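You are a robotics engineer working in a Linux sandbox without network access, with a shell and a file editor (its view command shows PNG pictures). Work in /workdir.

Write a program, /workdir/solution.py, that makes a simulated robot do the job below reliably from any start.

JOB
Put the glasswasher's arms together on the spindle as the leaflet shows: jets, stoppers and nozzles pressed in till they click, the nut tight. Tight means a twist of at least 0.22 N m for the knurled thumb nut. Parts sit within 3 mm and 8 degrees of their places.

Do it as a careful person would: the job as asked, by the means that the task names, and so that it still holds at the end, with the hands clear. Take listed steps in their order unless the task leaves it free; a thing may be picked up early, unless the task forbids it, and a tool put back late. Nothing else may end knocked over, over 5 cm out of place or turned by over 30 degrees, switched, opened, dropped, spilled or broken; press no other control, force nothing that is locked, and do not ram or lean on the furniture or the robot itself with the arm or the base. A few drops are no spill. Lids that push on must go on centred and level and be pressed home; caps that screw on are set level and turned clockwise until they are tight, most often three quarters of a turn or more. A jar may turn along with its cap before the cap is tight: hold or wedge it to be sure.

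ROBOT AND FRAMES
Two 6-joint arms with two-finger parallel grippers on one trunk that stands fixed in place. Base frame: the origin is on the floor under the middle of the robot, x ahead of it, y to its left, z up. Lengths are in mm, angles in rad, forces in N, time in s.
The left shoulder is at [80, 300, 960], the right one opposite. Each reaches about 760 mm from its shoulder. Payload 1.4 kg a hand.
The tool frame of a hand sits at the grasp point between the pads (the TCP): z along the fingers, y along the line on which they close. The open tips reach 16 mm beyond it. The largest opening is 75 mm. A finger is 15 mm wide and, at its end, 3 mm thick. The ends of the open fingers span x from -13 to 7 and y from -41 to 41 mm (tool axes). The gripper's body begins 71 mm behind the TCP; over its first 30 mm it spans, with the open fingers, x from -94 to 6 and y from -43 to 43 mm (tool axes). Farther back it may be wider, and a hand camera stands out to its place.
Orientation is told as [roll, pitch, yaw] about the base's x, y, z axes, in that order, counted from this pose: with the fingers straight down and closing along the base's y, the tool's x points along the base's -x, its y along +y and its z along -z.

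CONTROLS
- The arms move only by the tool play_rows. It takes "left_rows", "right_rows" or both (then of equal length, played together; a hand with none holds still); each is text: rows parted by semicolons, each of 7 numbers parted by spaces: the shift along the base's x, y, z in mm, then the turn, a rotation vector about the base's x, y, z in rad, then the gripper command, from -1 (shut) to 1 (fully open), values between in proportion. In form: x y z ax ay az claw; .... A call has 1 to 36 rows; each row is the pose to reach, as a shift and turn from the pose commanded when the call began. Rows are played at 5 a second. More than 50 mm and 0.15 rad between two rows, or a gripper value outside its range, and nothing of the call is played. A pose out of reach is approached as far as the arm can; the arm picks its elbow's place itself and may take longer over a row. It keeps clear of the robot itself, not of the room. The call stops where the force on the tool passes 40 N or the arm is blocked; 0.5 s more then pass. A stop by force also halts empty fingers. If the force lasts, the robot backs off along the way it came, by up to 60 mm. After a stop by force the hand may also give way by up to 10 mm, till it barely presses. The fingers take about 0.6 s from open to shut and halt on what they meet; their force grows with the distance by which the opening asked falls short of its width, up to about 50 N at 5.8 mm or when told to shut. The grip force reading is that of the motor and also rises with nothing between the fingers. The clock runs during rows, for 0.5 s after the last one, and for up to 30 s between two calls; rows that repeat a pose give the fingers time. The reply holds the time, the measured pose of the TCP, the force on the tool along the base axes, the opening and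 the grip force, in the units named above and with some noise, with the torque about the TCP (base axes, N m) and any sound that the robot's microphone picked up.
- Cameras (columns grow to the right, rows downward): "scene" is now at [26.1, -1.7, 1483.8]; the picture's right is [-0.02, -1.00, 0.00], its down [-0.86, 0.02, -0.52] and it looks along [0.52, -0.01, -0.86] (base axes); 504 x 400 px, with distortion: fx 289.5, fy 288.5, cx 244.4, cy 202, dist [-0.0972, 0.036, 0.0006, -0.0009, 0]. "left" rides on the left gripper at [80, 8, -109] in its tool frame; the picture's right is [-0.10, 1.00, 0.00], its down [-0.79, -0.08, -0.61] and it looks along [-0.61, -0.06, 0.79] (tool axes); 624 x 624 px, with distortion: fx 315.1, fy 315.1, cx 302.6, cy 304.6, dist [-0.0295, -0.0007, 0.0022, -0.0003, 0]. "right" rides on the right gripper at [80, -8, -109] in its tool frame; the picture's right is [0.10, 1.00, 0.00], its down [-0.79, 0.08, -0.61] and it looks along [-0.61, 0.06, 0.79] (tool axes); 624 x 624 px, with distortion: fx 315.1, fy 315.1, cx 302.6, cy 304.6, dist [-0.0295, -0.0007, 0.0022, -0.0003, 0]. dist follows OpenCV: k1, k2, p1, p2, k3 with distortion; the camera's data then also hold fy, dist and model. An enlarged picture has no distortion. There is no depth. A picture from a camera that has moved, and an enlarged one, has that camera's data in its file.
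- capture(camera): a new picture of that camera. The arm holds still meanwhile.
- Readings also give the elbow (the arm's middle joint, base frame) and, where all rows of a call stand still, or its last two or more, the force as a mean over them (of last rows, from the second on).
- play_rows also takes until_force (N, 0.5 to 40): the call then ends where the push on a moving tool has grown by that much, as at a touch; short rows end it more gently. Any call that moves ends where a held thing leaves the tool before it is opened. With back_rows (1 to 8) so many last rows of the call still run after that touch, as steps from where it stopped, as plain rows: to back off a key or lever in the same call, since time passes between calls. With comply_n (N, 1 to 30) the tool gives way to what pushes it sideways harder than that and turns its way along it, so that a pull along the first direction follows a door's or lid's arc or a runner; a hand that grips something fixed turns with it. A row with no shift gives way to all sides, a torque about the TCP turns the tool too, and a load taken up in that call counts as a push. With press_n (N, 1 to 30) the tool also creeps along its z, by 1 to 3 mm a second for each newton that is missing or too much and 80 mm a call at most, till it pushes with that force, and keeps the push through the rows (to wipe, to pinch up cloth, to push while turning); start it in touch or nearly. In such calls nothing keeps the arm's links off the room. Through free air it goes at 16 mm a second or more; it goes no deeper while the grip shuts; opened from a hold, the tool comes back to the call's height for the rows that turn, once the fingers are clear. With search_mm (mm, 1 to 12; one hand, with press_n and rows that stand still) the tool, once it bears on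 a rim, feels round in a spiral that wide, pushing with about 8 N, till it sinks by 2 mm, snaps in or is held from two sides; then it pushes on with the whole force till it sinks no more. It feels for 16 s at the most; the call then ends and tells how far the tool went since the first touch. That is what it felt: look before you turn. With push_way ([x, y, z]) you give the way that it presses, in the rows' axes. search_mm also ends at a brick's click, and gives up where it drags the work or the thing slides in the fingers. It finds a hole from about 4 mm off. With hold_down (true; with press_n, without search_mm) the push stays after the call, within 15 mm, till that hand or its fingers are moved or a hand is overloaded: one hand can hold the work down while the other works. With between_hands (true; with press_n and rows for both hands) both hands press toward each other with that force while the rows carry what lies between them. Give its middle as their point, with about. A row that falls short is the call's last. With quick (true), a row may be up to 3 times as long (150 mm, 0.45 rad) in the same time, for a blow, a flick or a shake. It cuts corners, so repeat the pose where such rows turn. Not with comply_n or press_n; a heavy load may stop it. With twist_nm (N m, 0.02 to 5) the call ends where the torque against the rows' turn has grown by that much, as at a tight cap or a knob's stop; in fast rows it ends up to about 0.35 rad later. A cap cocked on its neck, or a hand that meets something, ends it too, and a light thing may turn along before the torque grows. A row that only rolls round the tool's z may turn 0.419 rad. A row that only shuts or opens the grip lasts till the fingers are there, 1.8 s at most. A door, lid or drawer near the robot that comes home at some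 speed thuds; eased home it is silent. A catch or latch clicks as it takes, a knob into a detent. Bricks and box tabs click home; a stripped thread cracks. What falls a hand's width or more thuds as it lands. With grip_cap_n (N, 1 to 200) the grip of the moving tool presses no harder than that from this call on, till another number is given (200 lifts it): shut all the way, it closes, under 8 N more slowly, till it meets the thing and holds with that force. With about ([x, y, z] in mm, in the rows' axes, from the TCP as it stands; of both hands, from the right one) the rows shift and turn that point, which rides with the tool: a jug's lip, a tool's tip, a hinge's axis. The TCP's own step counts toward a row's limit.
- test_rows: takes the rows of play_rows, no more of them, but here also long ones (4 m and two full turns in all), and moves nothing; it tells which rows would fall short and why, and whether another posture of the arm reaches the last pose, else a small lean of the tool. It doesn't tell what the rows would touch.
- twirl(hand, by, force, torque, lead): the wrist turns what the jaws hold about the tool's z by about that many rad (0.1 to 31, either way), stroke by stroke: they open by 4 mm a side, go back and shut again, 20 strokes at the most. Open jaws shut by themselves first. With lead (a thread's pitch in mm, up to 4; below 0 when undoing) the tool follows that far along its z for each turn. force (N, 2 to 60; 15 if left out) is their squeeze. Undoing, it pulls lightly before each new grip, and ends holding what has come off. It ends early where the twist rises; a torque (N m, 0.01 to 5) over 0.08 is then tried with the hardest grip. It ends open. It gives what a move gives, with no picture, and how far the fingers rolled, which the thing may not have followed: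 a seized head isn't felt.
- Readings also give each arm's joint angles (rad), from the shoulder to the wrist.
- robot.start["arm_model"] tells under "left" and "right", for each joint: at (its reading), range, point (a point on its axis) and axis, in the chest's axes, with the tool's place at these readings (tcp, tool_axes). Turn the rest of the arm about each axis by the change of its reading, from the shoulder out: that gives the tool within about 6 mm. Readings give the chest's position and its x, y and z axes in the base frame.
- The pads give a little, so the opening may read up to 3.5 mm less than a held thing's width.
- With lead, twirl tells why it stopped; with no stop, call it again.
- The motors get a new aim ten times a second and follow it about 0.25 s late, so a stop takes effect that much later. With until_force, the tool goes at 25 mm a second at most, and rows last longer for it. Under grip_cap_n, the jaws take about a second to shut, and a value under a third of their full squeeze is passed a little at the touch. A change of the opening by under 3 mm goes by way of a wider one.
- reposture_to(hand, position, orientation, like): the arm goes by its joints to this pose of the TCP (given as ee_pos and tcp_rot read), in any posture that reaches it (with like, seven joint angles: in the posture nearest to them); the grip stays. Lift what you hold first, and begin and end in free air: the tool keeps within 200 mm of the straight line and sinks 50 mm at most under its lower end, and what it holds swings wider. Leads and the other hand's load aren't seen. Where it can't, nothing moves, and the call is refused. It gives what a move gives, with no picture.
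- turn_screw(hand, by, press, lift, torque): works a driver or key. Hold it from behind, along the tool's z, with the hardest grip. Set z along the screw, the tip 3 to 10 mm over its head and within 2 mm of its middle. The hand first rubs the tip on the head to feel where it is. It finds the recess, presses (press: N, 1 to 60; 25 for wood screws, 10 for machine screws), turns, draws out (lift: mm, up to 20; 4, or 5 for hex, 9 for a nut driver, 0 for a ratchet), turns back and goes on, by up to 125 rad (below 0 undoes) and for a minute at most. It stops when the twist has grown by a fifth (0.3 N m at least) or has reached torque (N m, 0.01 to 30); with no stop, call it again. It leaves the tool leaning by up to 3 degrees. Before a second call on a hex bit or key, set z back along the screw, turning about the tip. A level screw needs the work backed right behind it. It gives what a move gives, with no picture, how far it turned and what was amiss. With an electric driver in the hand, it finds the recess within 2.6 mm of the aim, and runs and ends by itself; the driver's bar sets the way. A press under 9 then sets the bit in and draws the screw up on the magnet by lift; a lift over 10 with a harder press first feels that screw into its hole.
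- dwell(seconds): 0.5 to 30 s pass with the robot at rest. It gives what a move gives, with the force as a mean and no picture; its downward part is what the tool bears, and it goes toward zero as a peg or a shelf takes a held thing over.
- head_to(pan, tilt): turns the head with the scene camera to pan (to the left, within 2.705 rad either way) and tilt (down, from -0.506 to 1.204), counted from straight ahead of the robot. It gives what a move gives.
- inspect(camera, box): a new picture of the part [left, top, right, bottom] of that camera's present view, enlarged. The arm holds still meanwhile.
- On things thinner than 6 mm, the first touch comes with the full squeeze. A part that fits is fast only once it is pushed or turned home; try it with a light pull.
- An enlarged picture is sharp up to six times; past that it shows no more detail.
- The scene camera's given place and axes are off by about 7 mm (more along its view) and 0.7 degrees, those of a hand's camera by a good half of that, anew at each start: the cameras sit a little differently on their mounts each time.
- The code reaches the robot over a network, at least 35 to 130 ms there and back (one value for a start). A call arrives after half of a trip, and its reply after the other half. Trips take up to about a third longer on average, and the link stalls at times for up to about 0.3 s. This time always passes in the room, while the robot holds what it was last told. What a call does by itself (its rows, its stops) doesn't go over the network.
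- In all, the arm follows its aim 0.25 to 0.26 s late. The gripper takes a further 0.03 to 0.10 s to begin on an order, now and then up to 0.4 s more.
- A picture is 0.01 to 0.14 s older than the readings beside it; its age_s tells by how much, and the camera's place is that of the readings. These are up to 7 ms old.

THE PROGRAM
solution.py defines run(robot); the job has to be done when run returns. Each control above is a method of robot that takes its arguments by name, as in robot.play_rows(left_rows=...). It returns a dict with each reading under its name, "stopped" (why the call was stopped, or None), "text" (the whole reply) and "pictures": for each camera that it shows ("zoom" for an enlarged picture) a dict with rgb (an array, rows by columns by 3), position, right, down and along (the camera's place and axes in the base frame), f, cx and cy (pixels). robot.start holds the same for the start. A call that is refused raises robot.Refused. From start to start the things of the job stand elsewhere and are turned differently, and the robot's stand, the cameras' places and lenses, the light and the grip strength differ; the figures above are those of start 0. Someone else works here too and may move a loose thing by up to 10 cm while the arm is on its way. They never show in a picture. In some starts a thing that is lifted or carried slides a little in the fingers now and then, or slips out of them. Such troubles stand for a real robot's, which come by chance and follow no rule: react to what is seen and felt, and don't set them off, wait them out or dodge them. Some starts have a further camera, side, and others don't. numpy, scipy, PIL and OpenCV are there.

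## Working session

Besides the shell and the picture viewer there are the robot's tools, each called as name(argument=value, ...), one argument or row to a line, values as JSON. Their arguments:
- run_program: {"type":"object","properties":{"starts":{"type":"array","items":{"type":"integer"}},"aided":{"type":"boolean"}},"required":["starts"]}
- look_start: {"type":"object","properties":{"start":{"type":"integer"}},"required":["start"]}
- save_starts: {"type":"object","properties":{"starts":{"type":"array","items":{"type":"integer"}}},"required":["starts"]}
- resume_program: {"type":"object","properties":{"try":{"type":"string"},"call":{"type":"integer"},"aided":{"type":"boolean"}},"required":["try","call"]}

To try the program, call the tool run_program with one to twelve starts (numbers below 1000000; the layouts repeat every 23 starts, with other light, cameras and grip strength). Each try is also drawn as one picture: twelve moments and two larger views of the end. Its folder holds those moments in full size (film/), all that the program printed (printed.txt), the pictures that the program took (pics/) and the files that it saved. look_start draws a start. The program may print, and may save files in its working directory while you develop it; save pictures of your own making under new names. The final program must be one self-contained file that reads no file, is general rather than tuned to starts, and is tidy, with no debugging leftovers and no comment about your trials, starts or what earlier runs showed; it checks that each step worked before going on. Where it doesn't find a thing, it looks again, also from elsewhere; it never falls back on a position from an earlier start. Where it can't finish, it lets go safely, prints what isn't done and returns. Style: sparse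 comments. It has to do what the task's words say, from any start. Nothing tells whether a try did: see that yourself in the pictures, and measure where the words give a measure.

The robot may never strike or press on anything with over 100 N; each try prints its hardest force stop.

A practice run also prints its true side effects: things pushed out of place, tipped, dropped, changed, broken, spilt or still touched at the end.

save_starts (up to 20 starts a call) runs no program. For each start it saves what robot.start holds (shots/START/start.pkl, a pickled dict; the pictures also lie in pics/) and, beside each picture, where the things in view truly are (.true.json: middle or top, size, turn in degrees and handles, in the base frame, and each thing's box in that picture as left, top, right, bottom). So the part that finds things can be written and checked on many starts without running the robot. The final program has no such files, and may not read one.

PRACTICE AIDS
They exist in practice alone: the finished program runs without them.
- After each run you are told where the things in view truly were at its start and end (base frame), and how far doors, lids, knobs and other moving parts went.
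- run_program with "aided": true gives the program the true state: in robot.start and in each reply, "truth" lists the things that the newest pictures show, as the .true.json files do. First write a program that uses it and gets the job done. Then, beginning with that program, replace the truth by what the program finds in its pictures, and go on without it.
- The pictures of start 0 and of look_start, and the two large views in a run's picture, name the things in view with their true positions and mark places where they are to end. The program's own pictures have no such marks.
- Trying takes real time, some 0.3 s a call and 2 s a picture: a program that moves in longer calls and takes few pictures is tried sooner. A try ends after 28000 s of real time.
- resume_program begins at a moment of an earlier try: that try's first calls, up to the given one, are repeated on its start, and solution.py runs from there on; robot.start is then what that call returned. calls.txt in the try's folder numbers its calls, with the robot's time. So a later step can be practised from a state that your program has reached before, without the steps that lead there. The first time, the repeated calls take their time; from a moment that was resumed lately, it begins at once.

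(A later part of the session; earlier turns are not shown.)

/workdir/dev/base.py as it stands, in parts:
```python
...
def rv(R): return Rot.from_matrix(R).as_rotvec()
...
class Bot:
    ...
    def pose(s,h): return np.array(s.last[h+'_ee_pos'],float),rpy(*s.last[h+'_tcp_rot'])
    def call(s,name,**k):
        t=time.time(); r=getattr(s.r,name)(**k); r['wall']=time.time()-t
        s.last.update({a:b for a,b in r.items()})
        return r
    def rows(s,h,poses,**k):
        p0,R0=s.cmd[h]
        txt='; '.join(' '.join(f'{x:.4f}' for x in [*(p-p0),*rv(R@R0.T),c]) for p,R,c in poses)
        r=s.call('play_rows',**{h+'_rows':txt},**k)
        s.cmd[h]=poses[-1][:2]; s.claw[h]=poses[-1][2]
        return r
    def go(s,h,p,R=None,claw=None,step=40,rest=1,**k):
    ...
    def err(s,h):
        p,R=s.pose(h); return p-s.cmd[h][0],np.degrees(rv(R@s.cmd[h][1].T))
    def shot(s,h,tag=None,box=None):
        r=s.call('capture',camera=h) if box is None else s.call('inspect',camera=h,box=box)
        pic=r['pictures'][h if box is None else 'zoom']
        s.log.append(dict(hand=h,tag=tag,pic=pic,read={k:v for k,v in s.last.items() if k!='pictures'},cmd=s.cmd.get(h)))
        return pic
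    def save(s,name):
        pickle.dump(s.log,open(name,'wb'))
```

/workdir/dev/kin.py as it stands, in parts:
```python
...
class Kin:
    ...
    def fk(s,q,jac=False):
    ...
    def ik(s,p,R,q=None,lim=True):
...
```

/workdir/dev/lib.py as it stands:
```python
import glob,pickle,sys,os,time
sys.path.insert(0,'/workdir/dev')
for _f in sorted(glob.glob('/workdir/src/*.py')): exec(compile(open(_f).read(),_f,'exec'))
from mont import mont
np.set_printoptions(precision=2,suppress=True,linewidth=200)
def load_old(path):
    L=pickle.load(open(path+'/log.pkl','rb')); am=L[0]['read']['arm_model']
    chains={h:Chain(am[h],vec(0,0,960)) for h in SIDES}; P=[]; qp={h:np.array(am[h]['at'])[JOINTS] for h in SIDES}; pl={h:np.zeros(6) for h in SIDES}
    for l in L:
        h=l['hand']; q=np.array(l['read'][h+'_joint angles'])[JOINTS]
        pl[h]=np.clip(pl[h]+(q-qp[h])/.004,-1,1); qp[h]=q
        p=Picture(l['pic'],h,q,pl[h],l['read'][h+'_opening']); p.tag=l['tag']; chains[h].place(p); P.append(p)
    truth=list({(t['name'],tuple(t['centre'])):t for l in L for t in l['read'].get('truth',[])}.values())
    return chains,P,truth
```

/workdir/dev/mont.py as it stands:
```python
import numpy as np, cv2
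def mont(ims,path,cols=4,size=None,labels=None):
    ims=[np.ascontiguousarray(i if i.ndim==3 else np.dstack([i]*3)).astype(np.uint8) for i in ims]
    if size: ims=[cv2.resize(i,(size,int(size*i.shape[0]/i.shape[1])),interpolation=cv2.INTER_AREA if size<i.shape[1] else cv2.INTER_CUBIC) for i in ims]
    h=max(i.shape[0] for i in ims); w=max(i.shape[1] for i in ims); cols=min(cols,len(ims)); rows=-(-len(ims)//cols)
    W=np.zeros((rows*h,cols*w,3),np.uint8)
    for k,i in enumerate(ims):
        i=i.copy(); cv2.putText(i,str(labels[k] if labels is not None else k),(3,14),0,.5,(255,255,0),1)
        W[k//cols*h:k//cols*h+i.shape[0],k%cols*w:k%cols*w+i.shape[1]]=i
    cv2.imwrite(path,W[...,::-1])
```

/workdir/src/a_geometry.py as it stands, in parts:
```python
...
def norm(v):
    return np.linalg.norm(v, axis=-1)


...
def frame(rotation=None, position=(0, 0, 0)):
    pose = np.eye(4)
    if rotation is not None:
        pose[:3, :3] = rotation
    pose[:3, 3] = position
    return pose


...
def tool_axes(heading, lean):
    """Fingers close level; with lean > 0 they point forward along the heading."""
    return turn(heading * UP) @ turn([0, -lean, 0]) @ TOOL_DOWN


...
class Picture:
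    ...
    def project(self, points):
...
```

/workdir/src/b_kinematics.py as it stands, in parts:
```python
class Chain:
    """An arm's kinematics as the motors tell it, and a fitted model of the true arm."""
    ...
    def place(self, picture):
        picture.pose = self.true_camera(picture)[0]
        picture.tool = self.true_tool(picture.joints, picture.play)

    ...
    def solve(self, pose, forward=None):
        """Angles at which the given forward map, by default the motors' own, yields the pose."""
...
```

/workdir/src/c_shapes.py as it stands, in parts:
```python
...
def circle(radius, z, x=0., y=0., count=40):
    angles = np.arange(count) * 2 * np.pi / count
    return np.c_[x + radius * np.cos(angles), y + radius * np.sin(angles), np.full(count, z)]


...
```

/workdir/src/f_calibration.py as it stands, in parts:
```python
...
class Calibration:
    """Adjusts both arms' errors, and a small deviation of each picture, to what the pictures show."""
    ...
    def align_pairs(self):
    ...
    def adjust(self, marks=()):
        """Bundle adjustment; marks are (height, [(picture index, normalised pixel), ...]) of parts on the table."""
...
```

View /workdir/pics/m.png

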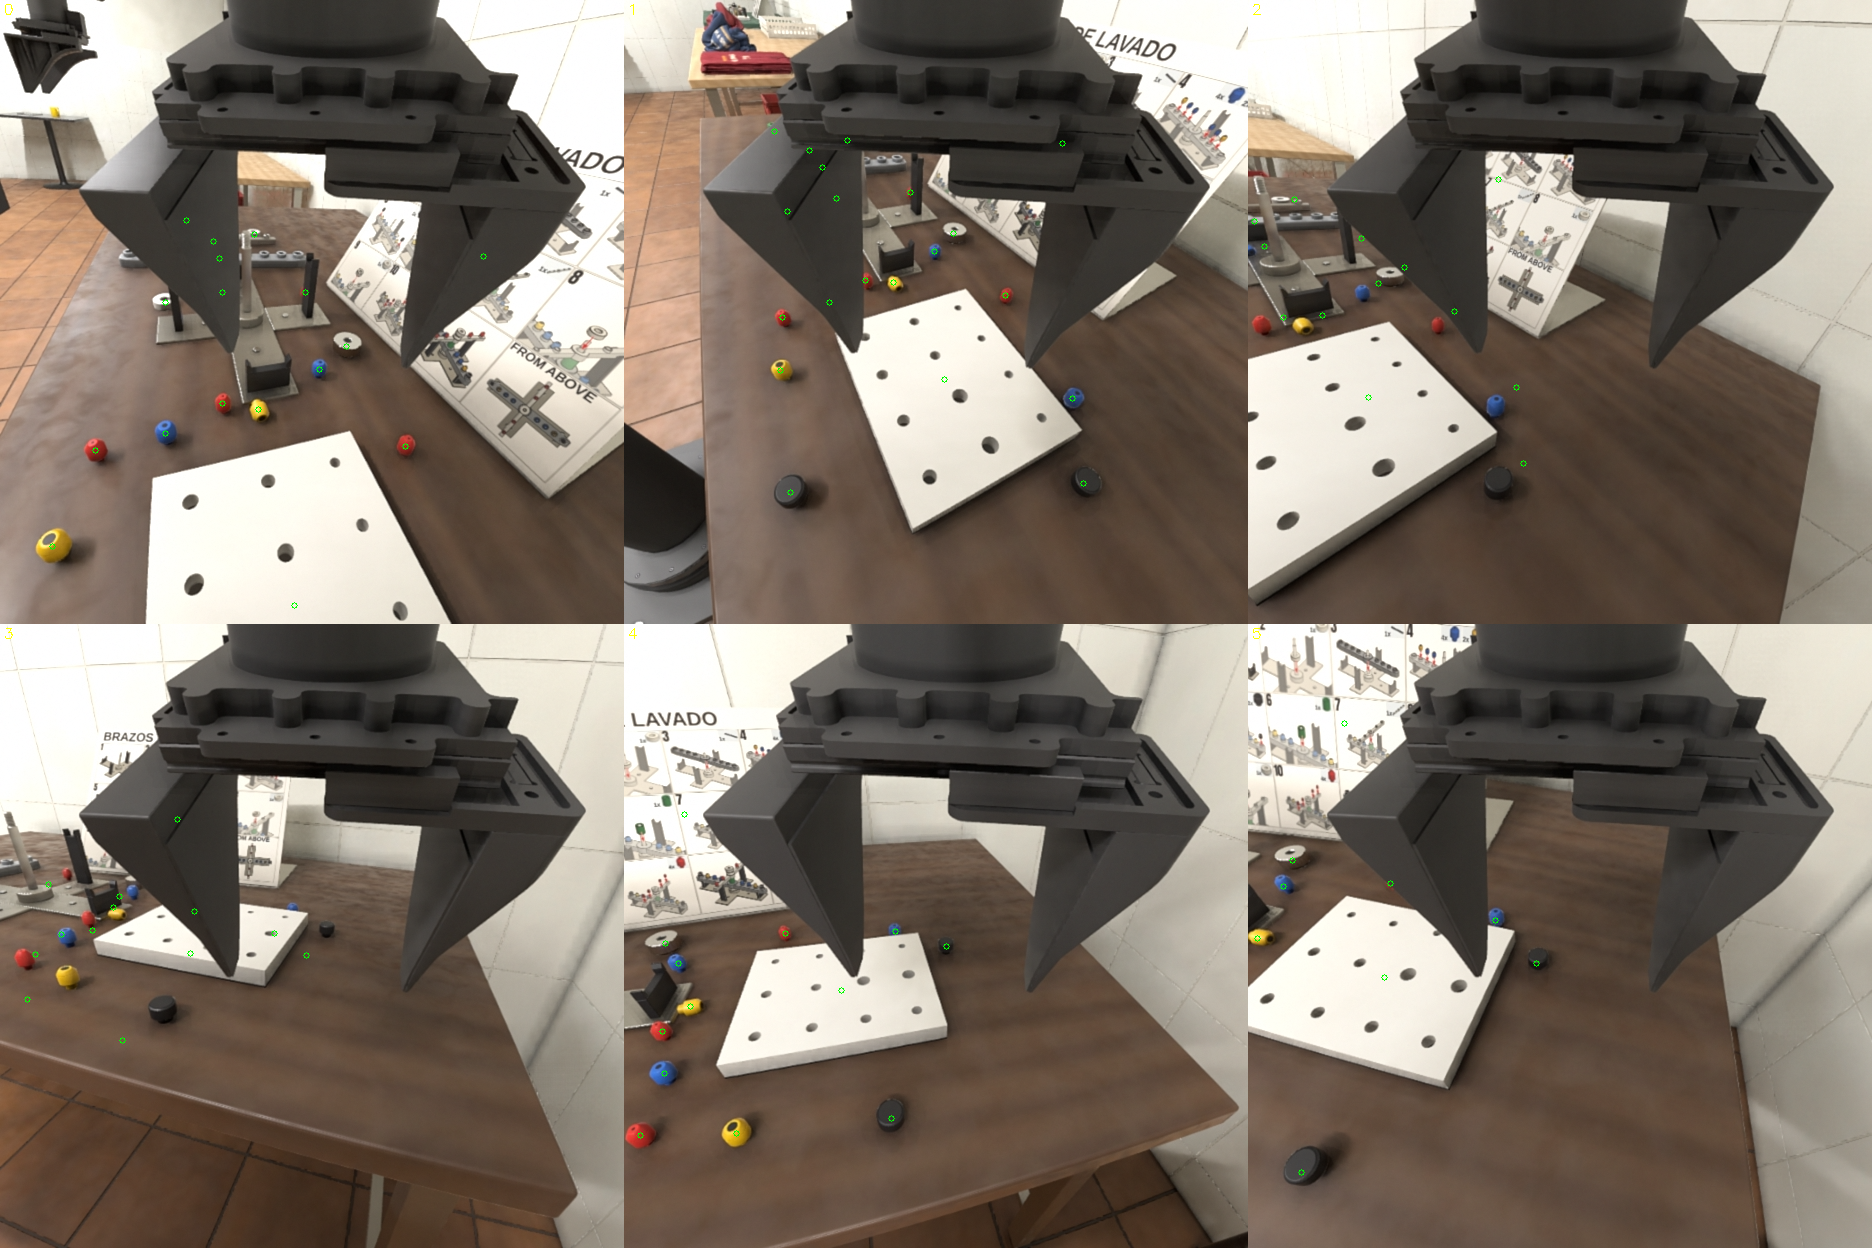

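```bash
cd /workdir; sed -n 28,40p runs/010_start15/calls.txt | cut -c1-200; cat > solution.py <<'E'
import sys; sys.path.insert(0,'/workdir/dev')
from base import *
from kin import Kin,J
def run(robot):
    b=Bot(robot); out=open('out.txt','w')
    K={h:Kin(robot.start['arm_model'][h]) for h in('left','right')}; Q={h:K[h].at.copy() for h in K}
    L=pickle.load(open('/workdir/runs/010_start15/log.pkl','rb'))
    def goq(h,q):
        k=K[h]; n=2
        while True:
            P=[k.fk(Q[h]+(q-Q[h])*t) for t in np.linspace(0,1,n)]
            if max(max(np.linalg.norm(a[0]-c[0])/45,np.linalg.norm(rv(a[1]@c[1].T))/.14) for a,c in zip(P,P[1:]))<1: break
            n+=1
        r=b.rows(h,[(p,R,1.) for p,R in P[1:]+P[-1:]]); Q[h]=q
        print(h,*b.err(h),r['stopped'],r['text'][:0],file=out)
    h='right'; k=K[h]
    for i in (13,14,15,16,26,16,15):
        q=k.ik(*L[i]['cmd'],np.array(L[i]['read']['right_joint angles'])[J])[0]
        goq(h,q); b.shot(h,i); b.shot(h,i); b.call('dwell',seconds=1.); b.shot(h,i)
    b.save('log.pkl')
E
cat dev/kin.py | head -30
```

```text
28 37.9 s play_rows
29 38.0 s capture
30 39.6 s play_rows
31 39.7 s capture
32 41.3 s play_rows
33 41.4 s capture
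34 43.6 s play_rows
35 43.7 s capture
36 47.0 s play_rows
37 47.0 s capture
38 49.0 s play_rows
39 49.1 s capture
40 50.8 s play_rows
import numpy as np
from scipy.spatial.transform import Rotation as Rot
from base import rv,ex,rpy,DOWN
J=[0,1,3,4,5,6]
class Kin:
    def __init__(s,m,chest=(0,0,960.)):
        s.at=np.array(m['at'])[J]; s.rng=np.array(m['range'])[J]
        s.pt=np.array(m['point'])[J]+chest; a=np.array(m['axis'])[J]; s.ax=a/np.linalg.norm(a,axis=1)[:,None]
        s.p=np.array(m['tcp'])+chest; u,_,v=np.linalg.svd(np.array(m['tool_axes']).T); s.R=u@v
    def fk(s,q,jac=False):
        R=np.eye(3); t=np.zeros(3); A=[];P=[]
        for i in range(6):
            A.append(R@s.ax[i]); P.append(R@s.pt[i]+t)
            Ri=ex(s.ax[i]*(q[i]-s.at[i])); t=t+R@(s.pt[i]-Ri@s.pt[i]); R=R@Ri
        p=R@s.p+t; R=R@s.R
        if jac:
            A=np.array(A);P=np.array(P)
            return p,R,np.vstack([np.cross(A,p-P).T,A.T]),A,P
        return p,R
    def ik(s,p,R,q=None,lim=True):
        q=s.at.copy() if q is None else q.copy()
        for i in range(60):
            a,b,Jm,_,_=s.fk(q,True); e=np.r_[p-a,200*rv(R@b.T)]; Jm=Jm*np.r_[1,1,1,200,200,200][:,None]
            if np.linalg.norm(e)<.01: break
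            d=np.linalg.solve(Jm.T@Jm+25*np.eye(6),Jm.T@e); d*=min(1,.4/np.abs(d).max()); q=q+d
            if lim: q=np.clip(q,*s.rng.T)
        return q,np.linalg.norm(e)
```

run_program(
  starts=[15],
)

```text
start 15: the program ran to its end; ended at 27 s after 35 calls; force stops 0; side effects: none; picture: runs/011_start15/film.png
truly, at the start (base frame, mm): plastic wash arm middle [527.0, 254.0, 753.0], turned -6.0 degrees; spacer sleeve middle [471.0, 491.0, 755.0], turned -122.0 degrees; steel rinse arm middle [523.0, 358.0, 751.0], turned 0.0 degrees; bearing bush middle [438.0, 116.0, 746.0], turned -148.0 degrees; bearing bush middle [620.0, 417.0, 746.0], turned 81.0 degrees; knurled thumb nut middle [657.0, -40.0, 749.0], turned 51.0 degrees; yellow wash jet middle [529.0, -115.0, 748.0], turned -176.0 degrees; blue wash jet middle [606.0, -76.0, 751.0], turned 130.0 degrees; blue wash jet middle [447.0, -124.0, 751.0], turned -161.0 degrees; blue wash jet middle [519.0, 120.0, 753.0], turned 19.0 degrees; yellow wash jet middle [383.0, -197.0, 751.0], turned 80.0 degrees; end stopper middle [576.0, -403.0, 749.0], turned -64.0 degrees; end stopper middle [371.0, -308.0, 749.0], turned -27.0 degrees; red rinse nozzle middle [497.0, -102.0, 751.0], turned -110.0 degrees; red rinse nozzle middle [395.0, -128.0, 751.0], turned 158.0 degrees; red rinse nozzle middle [648.0, -193.0, 751.0], turned 165.0 degrees
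truly, at the end (base frame, mm): plastic wash arm middle [527.0, 254.0, 753.0], turned -6.0 degrees; spacer sleeve middle [471.0, 491.0, 755.0], turned -122.0 degrees; steel rinse arm middle [523.0, 358.0, 751.0], turned 0.0 degrees; bearing bush middle [438.0, 116.0, 746.0], turned -148.0 degrees; bearing bush middle [620.0, 417.0, 746.0], turned 81.0 degrees; knurled thumb nut middle [657.0, -40.0, 749.0], turned 51.0 degrees; yellow wash jet middle [529.0, -115.0, 748.0], turned -176.0 degrees; blue wash jet middle [606.0, -76.0, 751.0], turned 130.0 degrees; blue wash jet middle [447.0, -124.0, 751.0], turned -161.0 degrees; blue wash jet middle [622.0, -341.0, 751.0], turned -132.0 degrees; blue wash jet middle [519.0, 120.0, 753.0], turned 19.0 degrees; end stopper middle [576.0, -403.0, 749.0], turned -64.0 degrees; end stopper middle [371.0, -308.0, 749.0], turned -27.0 degrees; red rinse nozzle middle [497.0, -102.0, 751.0], turned -110.0 degrees; red rinse nozzle middle [648.0, -193.0, 751.0], turned 165.0 degrees; jet holder middle [520.0, -270.0, 750.0], turned -90.0 degrees
```

```bash
cd /workdir; cat runs/011_start15/out.txt; cat > /tmp/a.py <<'E'
exec(open('/workdir/dev/lib.py').read())
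chains,P,truth=load_old('runs/010_start15')
S=[p for p in P if p.tag=='survey']
c=Calibration(chains,S); c.align_pairs(); X=c.adjust()
pickle.dump({h:chains[h].errors for h in chains},open('/tmp/e15.pkl','wb'))
_,P2,_=load_old('runs/011_start15')
ims=[]
for i,p in enumerate(P2):
    chains[p.side].place(p); im=p.rgb.copy()
    print(i,p.tag,p.joints,gap(p.read,P2[i//3*3].read)*[1,1,1,57,57,57])
    for t in truth:
        u=p.project(np.array(t['centre'])+[11,4.7,1.5])
        cv2.circle(im,tuple(u.round().astype(int)),4,(0,255,0),2)
    ims.append(im[::-1,::-1][200:])
mont(ims[3:12]+ims[15:],'pics/m.png',cols=3,size=450)
E
python3 /tmp/a.py
```

```text
right [-9.26 -2.36  1.86] [-1.13  1.33 -1.23] None 
right [ 4.45  4.38 -5.98] [ 0.92 -0.11 -0.28] None 
right [-4.63 -3.18  9.62] [-1.22  0.08  0.49] None 
right [-8.46  3.68 -8.23] [0.46 2.62 0.9 ] None 
right [-2.1   1.65 -6.51] [0.94 0.38 1.37] None 
right [-2.26  0.38 -0.93] [ 0.2   1.77 -1.7 ] None 
right [-0.03  3.72  1.62] [ 0.99 -0.43 -0.64] None 
0 13 [ 0.15  0.78  0.97  1.24  1.31 -0.98] [0. 0. 0. 0. 0. 0.]
1 13 [ 0.15  0.78  0.97  1.24  1.31 -0.98] [ 0.6  -0.3  -0.1   0.04 -0.11  0.24]
2 13 [ 0.15  0.78  0.96  1.24  1.3  -0.99] [ 1.5  -0.3  -0.2   0.12 -0.21  0.56]
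3 14 [-0.01  0.62  1.27  1.23  1.52 -1.01] [0. 0. 0. 0. 0. 0.]
4 14 [-0.01  0.62  1.27  1.23  1.52 -1.01] [ 0.   -0.1   0.1  -0.05  0.    0.01]
5 14 [-0.01  0.62  1.27  1.23  1.52 -1.02] [ 0.   -0.4   0.2  -0.1   0.02  0.07]
6 15 [-0.26  1.    0.69  1.24  1.35 -0.88] [0. 0. 0. 0. 0. 0.]
7 15 [-0.26  1.    0.69  1.24  1.35 -0.88] [ 0.9  -0.3   1.5  -0.01 -0.46 -0.01]
8 15 [-0.26  1.    0.68  1.24  1.34 -0.88] [ 1.9  -0.1   1.6   0.06 -0.75 -0.06]
9 16 [-0.57  0.09  2.18  0.56  1.29 -0.67] [0. 0. 0. 0. 0. 0.]
10 16 [-0.57  0.09  2.18  0.56  1.29 -0.67] [-1.7   1.2  -1.9   0.25  0.23 -0.05]
11 16 [-0.57  0.09  2.19  0.55  1.28 -0.67] [-0.5   0.4  -1.8   0.06 -0.19 -0.16]
12 26 [-0.12  0.1   1.98  0.9   1.58  0.15] [0. 0. 0. 0. 0. 0.]
13 26 [-0.12  0.1   1.98  0.9   1.58  0.15] [-0.4   0.5   0.3  -0.08  0.08 -0.23]
14 26 [-0.12  0.1   1.98  0.91  1.59  0.16] [-0.4   1.1   0.3  -0.13  0.13 -0.51]
15 16 [-0.57  0.09  2.15  0.56  1.3  -0.63] [0. 0. 0. 0. 0. 0.]
16 16 [-0.57  0.09  2.15  0.56  1.3  -0.63] [ 0.2  -0.2  -0.1  -0.02 -0.07  0.11]
17 16 [-0.57  0.09  2.15  0.55  1.29 -0.64] [ 0.3  -0.2  -0.3  -0.04 -0.11  0.23]
18 15 [-0.26  1.02  0.7   1.22  1.31 -0.85] [0. 0. 0. 0. 0. 0.]
19 15 [-0.26  1.02  0.7   1.22  1.31 -0.85] [ 0.8  -0.2   2.7  -0.16 -0.37  0.03]
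20 15 [-0.25  1.01  0.68  1.23  1.31 -0.85] [ 0.9  -0.2   3.6  -0.25 -0.55  0.05]
```

View /workdir/pics/m.png

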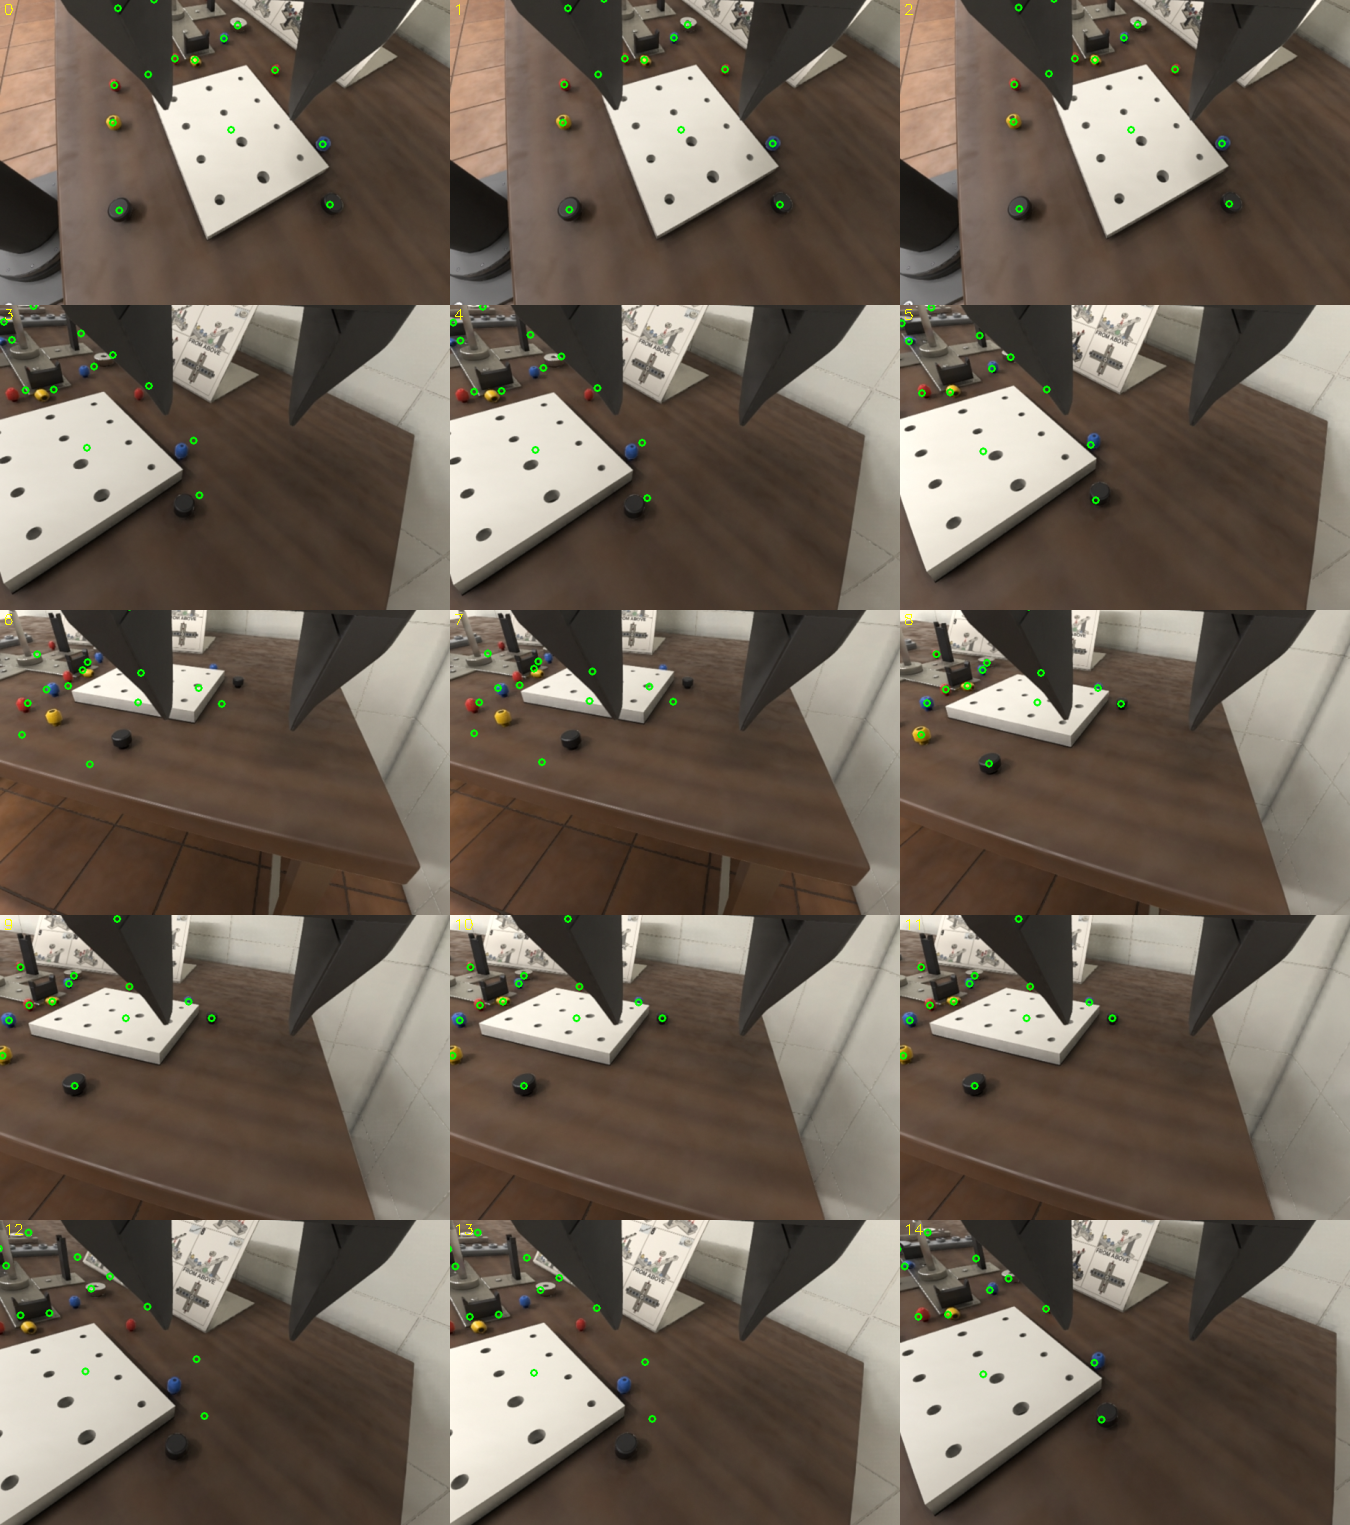

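```bash
cd /workdir
cat > solution.py <<'E'
import sys; sys.path.insert(0,'/workdir/dev')
exec(open('/workdir/dev/lib.py').read())
from base import Bot,rpy
def run(robot):
    b=Bot(robot); out=open('out.txt','w'); h='right'
    ch=Chain(robot.start['arm_model'][h],vec(0,0,960))
    def rep(tag):
        cmd=frame(b.cmd[h][1],b.cmd[h][0]); p,R=b.pose(h); cur=frame(R,p)
        print(tag,gap(cur,cmd)*[1,1,1,57,57,57],((ch.solve(cur)-ch.solve(cmd))*1000).round(0),b.last['right_ft_force'],file=out,flush=True)
    b.go(h,[450,-250,950],tool_axes(.2,.4)); rep('go')
    for s in (.5,.5,.5,.5,1,1,2,2,4): b.call('dwell',seconds=s); rep(f'dwell {s}')
    b.go(h,[450,-250,900],step=5); rep('down slow')
    for s in (.5,.5,1,2,4): b.call('dwell',seconds=s); rep(f'dwell {s}')
    b.go(h,[400,-200,900],tool_axes(.5,.2)); rep('side')
    for s in (.5,.5,1,2,4): b.call('dwell',seconds=s); rep(f'dwell {s}')
    for k in range(14):
        b.go(h,b.cmd[h][0]+[1.5,0,0],rest=3); rep('x+1.5')
    for k in range(14):
        b.go(h,b.cmd[h][0]+[0,1.,0],rest=3); rep('y+1')
    for k in range(14):
        b.go(h,b.cmd[h][0]+[0,0,-1.5],rest=3); rep('z-1.5')
E
```

```text
(no output)
```

run_program(
  starts=[15],
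)

```text
start 15: the program ran to its end; ended at 103 s after 64 calls; force stops 0; side effects: none; picture: runs/012_start15/film.png
truly, at the start (base frame, mm): plastic wash arm middle [527.0, 254.0, 753.0], turned -6.0 degrees; spacer sleeve middle [471.0, 491.0, 755.0], turned -122.0 degrees; steel rinse arm middle [523.0, 358.0, 751.0], turned 0.0 degrees; bearing bush middle [438.0, 116.0, 746.0], turned -148.0 degrees; bearing bush middle [620.0, 417.0, 746.0], turned 81.0 degrees; knurled thumb nut middle [657.0, -40.0, 749.0], turned 51.0 degrees; yellow wash jet middle [529.0, -115.0, 748.0], turned -176.0 degrees; blue wash jet middle [606.0, -76.0, 751.0], turned 130.0 degrees; blue wash jet middle [447.0, -124.0, 751.0], turned -161.0 degrees; blue wash jet middle [519.0, 120.0, 753.0], turned 19.0 degrees; yellow wash jet middle [383.0, -197.0, 751.0], turned 80.0 degrees; end stopper middle [576.0, -403.0, 749.0], turned -64.0 degrees; end stopper middle [371.0, -308.0, 749.0], turned -27.0 degrees; red rinse nozzle middle [497.0, -102.0, 751.0], turned -110.0 degrees; red rinse nozzle middle [395.0, -128.0, 751.0], turned 158.0 degrees; red rinse nozzle middle [648.0, -193.0, 751.0], turned 165.0 degrees
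truly, at the end (base frame, mm): plastic wash arm middle [527.0, 254.0, 753.0], turned -6.0 degrees; spacer sleeve middle [471.0, 491.0, 755.0], turned -122.0 degrees; steel rinse arm middle [523.0, 358.0, 751.0], turned 0.0 degrees; bearing bush middle [438.0, 116.0, 746.0], turned -148.0 degrees; bearing bush middle [620.0, 417.0, 746.0], turned 81.0 degrees; knurled thumb nut middle [657.0, -40.0, 749.0], turned 51.0 degrees; yellow wash jet middle [529.0, -115.0, 748.0], turned -176.0 degrees; blue wash jet middle [606.0, -76.0, 751.0], turned 130.0 degrees; blue wash jet middle [447.0, -124.0, 751.0], turned -161.0 degrees; blue wash jet middle [622.0, -341.0, 751.0], turned -132.0 degrees; blue wash jet middle [519.0, 120.0, 753.0], turned 19.0 degrees; yellow wash jet middle [383.0, -197.0, 751.0], turned 80.0 degrees; end stopper middle [576.0, -403.0, 749.0], turned -64.0 degrees; end stopper middle [371.0, -308.0, 749.0], turned -27.0 degrees; red rinse nozzle middle [648.0, 105.0, 751.0], turned 89.0 degrees; red rinse nozzle middle [497.0, -102.0, 751.0], turned -110.0 degrees
```

```bash
cd /workdir; cat runs/012_start15/out.txt
```

```text
go [-2.3  -1.1   7.8  -0.66  0.1  -1.23] [  4.  -9. -20.  32.  21.  20.] [0.2, 0.8, 1.1]
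dwell 0.5 [-0.3  -0.7   6.6  -0.5  -0.45 -0.7 ] [  4. -10. -12.  15.  15.  11.] [-0.1, 0.5, 1.4]
dwell 0.5 [-0.4  -0.7   6.5  -0.5  -0.45 -0.7 ] [  4. -10. -11.  15.  15.  11.] [0.7, 0.6, 1.9]
dwell 0.5 [-0.4  -0.7   6.4  -0.46 -0.38 -0.68] [  3.  -9. -12.  16.  14.  10.] [0.7, 0.2, 1.5]
dwell 0.5 [-0.5  -0.8   6.3  -0.46 -0.38 -0.68] [  3. -10. -12.  15.  14.  10.] [-0.1, -0.5, 1.3]
dwell 1 [-0.6  -0.8   6.1  -0.46 -0.38 -0.68] [  3. -10. -10.  14.  14.  10.] [0.4, -0.2, 1.7]
dwell 1 [-0.5  -0.7   5.8  -0.46 -0.38 -0.68] [  3.  -9. -10.  13.  14.  10.] [0.5, 0.9, 1.4]
dwell 2 [-0.7  -0.7   5.5  -0.48 -0.27 -0.68] [  3.  -8. -11.  15.  14.  10.] [0.3, 0.0, 1.0]
dwell 2 [-0.8  -0.8   5.3  -0.48 -0.27 -0.68] [ 3. -9. -9. 14. 14. 10.] [-0.4, 0.5, 1.2]
dwell 4 [-1.1  -0.8   5.   -0.49 -0.21 -0.68] [ 3. -9. -8. 14. 14. 10.] [-0.2, 0.0, 0.5]
down slow [ 1.3  -0.5   9.7  -0.37 -0.83 -0.68] [  3. -17. -15.  18.  13.  10.] [0.7, -0.7, 0.9]
dwell 0.5 [ 1.5  -0.5   9.5  -0.4  -0.95 -0.7 ] [  3. -18. -13.  14.  14.  11.] [0.6, 0.9, 1.7]
dwell 0.5 [ 1.4  -0.5   9.3  -0.41 -0.89 -0.7 ] [  3. -17. -13.  15.  14.  11.] [0.8, 0.3, 1.8]
dwell 1 [ 1.4  -0.6   9.   -0.41 -0.89 -0.7 ] [  3. -17. -12.  14.  14.  10.] [-1.1, 0.1, 1.5]
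dwell 2 [ 1.2  -0.6   8.6  -0.41 -0.89 -0.7 ] [  3. -17. -10.  12.  14.  11.] [0.5, 0.7, 1.5]
dwell 4 [ 0.7  -0.4   8.   -0.43 -0.78 -0.7 ] [  4. -16.  -8.  12.  15.  11.] [-0.4, -0.1, 1.6]
side [-1.   -1.9   0.2  -0.14 -0.92 -0.97] [ -1. -19.  25. -21.  10.  14.] [-3.1, -1.2, -1.5]
dwell 0.5 [-2.2  -2.4   0.   -0.33 -0.57 -0.86] [ -1. -17.  23. -14.  11.  12.] [-3.3, -1.2, -1.2]
dwell 0.5 [-2.1  -2.4   0.1  -0.28 -0.67 -0.86] [ -1. -19.  25. -17.  11.  12.] [-2.6, -0.8, -1.2]
dwell 1 [-1.9  -2.3   0.2  -0.28 -0.67 -0.86] [ -1. -18.  24. -16.  11.  12.] [-3.1, -0.4, -0.9]
dwell 2 [-1.7  -2.1   0.4  -0.28 -0.67 -0.86] [ -1. -17.  22. -15.  11.  12.] [-2.7, -0.7, -1.1]
dwell 4 [-1.4  -1.6   0.7  -0.3  -0.74 -0.87] [  1. -17.  20. -15.  12.  14.] [-2.4, -1.0, -0.9]
x+1.5 [-1.7  -1.2   0.1  -0.32 -0.69 -0.87] [  2. -16.  22. -16.  12.  15.] [-3.9, -1.7, -0.9]
x+1.5 [-2.2  -1.2   0.7  -0.3  -0.62 -0.69] [  2. -18.  21. -13.  11.  12.] [-3.6, 0.1, -1.2]
x+1.5 [-2.5  -1.5   0.2  -0.3  -0.62 -0.69] [  2. -18.  25. -15.  11.  12.] [-2.5, -1.7, -0.5]
x+1.5 [-2.   -1.1   0.9  -0.4  -0.67 -0.71] [  3. -17.  20. -13.  13.  13.] [-3.5, -0.5, -1.1]
x+1.5 [-2.4  -1.    0.2  -0.43 -0.62 -0.71] [  4. -17.  23. -15.  13.  14.] [-3.6, -0.1, -0.6]
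x+1.5 [-2.   -0.5   1.1  -0.4  -0.67 -0.71] [  5. -17.  19. -12.  13.  15.] [-4.4, -1.2, -0.5]
x+1.5 [-2.2  -0.3   0.8  -0.4  -0.67 -0.71] [  5. -17.  21. -13.  13.  15.] [-3.1, -0.9, -0.3]
x+1.5 [-2.8  -0.4   0.7  -0.4  -0.67 -0.59] [  5. -19.  24. -15.  13.  14.] [-3.3, -0.8, -0.7]
x+1.5 [-2.1   0.    0.6  -0.37 -0.72 -0.48] [  6. -17.  22. -15.  12.  12.] [-2.6, -0.4, -1.4]
x+1.5 [-2.6   0.2   0.6  -0.37 -0.72 -0.48] [  7. -19.  24. -16.  13.  13.] [-3.6, -1.2, -0.2]
x+1.5 [-2.1   0.4   0.4  -0.5  -0.72 -0.45] [  8. -16.  22. -16.  15.  13.] [-3.7, -1.5, -0.7]
x+1.5 [-2.3   0.7   0.5  -0.5  -0.72 -0.45] [  9. -17.  22. -15.  15.  14.] [-3.6, -0.1, -1.5]
x+1.5 [-2.9   0.8   0.3  -0.5  -0.72 -0.45] [  9. -19.  26. -17.  15.  14.] [-3.2, 0.5, -2.2]
x+1.5 [-2.7   0.5   0.5  -0.5  -0.72 -0.45] [  8. -18.  25. -16.  15.  14.] [-3.9, 0.4, -1.1]
y+1 [-2.5  -0.3   0.7  -0.5  -0.72 -0.45] [  6. -19.  24. -16.  14.  11.] [-2.3, -1.5, -1.2]
y+1 [-2.3  -1.2   0.9  -0.5  -0.72 -0.45] [  4. -19.  24. -15.  14.   9.] [-3.8, -1.1, -1.3]
y+1 [-1.8  -1.4   1.3  -0.47 -0.77 -0.33] [  3. -19.  22. -14.  13.   6.] [-3.3, -1.8, -1.3]
y+1 [-1.6  -1.9   1.   -0.52 -0.67 -0.33] [  2. -17.  20. -12.  13.   5.] [-2.6, 0.4, -1.1]
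y+1 [-1.5  -2.4   1.1  -0.52 -0.67 -0.22] [  0. -17.  20. -12.  13.   2.] [-3.0, -0.8, -0.9]
y+1 [-1.   -3.1   1.4  -0.47 -0.77 -0.22] [ -2. -18.  20. -13.  12.  -0.] [-4.0, -1.4, -1.2]
y+1 [-1.   -3.9   1.5  -0.47 -0.77 -0.22] [ -4. -19.  21. -13.  12.  -2.] [-3.6, -2.5, -1.0]
y+1 [-1.3  -3.8   1.4  -0.47 -0.78 -0.05] [ -3. -20.  23. -14.  11.  -5.] [-3.9, -0.9, -1.1]
y+1 [-0.2  -3.1   1.4  -0.49 -0.73  0.18] [ -2. -14.  15. -10.  11.  -8.] [-2.6, -1.3, -1.1]
y+1 [-0.2  -3.9   1.3  -0.49 -0.73  0.18] [ -4. -15.  16. -11.  10. -10.] [-3.2, -1.3, -0.5]
y+1 [-0.9  -3.5   1.4  -0.37 -0.72  0.2 ] [ -3. -18.  20. -12.   8.  -9.] [-3.0, -1.4, -0.9]
y+1 [-1.3  -3.1   1.4  -0.37 -0.72  0.32] [ -2. -19.  21. -12.   8. -10.] [-3.1, -1.5, -0.5]
y+1 [-1.2  -3.8   0.3  -0.38 -0.47  0.23] [ -4. -14.  19. -11.   7. -10.] [-4.2, -1.7, -0.1]
y+1 [-0.5  -3.    1.1  -0.32 -0.7   0.33] [ -3. -15.  18. -12.   7. -10.] [-2.6, -1.2, -1.0]
z-1.5 [-0.5  -2.9   2.5  -0.32 -0.7   0.33] [ -3. -16.  14.  -7.   7. -10.] [-3.3, -1.4, -0.7]
z-1.5 [-0.5  -2.8   3.6  -0.32 -0.7   0.33] [ -2. -17.  10.  -3.   7. -10.] [-2.3, -1.0, 0.7]
z-1.5 [-0.9  -2.6   4.7  -0.37 -0.6   0.33] [ -1. -18.   6.   4.   8.  -9.] [-1.6, -0.4, 0.6]
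z-1.5 [-0.8  -2.8   5.6  -0.38 -0.47  0.34] [ -2. -16.   1.  10.   7. -10.] [-1.8, -0.4, 0.3]
z-1.5 [-0.8  -2.8   7.   -0.38 -0.47  0.34] [ -2. -18.  -3.  15.   7. -10.] [-0.6, -0.5, 0.7]
z-1.5 [ 0.8  -2.    7.6  -0.34 -0.77  0.32] [ -1. -17.  -7.  13.   8.  -8.] [-0.4, 0.4, 1.4]
z-1.5 [ 1.5  -1.9   9.1  -0.28 -0.87  0.32] [ -2. -17. -12.  16.   8.  -9.] [-0.7, -0.4, 0.7]
z-1.5 [ 2.3  -1.4   9.4  -0.17 -1.07  0.32] [ -1. -18. -12.  13.   7.  -8.] [1.0, 0.4, 1.7]
z-1.5 [ 2.5  -1.1  10.   -0.12 -1.17  0.31] [ -1. -19. -13.  13.   7.  -8.] [0.9, -0.7, 1.1]
z-1.5 [ 2.2  -1.2  10.4  -0.12 -1.17  0.31] [ -1. -21. -12.  14.   7.  -8.] [-0.1, -0.8, 1.9]
z-1.5 [ 2.4  -1.1  10.1  -0.12 -1.17  0.43] [ -1. -20. -12.  13.   6. -10.] [-0.6, -0.7, 0.6]
z-1.5 [ 2.6  -0.9   9.9  -0.12 -1.17  0.43] [ -0. -19. -12.  13.   6.  -9.] [1.0, 0.1, 1.1]
z-1.5 [ 3.2  -0.9  10.5  -0.09 -1.22  0.31] [ -1. -19. -16.  15.   7.  -8.] [0.2, 0.3, 1.1]
z-1.5 [ 2.1  -1.   10.   -0.12 -1.17  0.31] [ -0. -21.  -9.  12.   7.  -7.] [0.1, -0.2, 2.0]
```

```bash
cd /workdir; cat > /tmp/a.py <<'E'
exec(open('/workdir/dev/lib.py').read())
ims=[]
for s in range(20):
    d=pickle.load(open(f'shots/{s}/start.pkl','rb')); im=d['pictures']['scene']['rgb']
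    ims.append(im[30:270,40:480])
mont(ims,'pics/m.png',cols=4,size=480)
E
python3 /tmp/a.py
```

```text
(no output)
```

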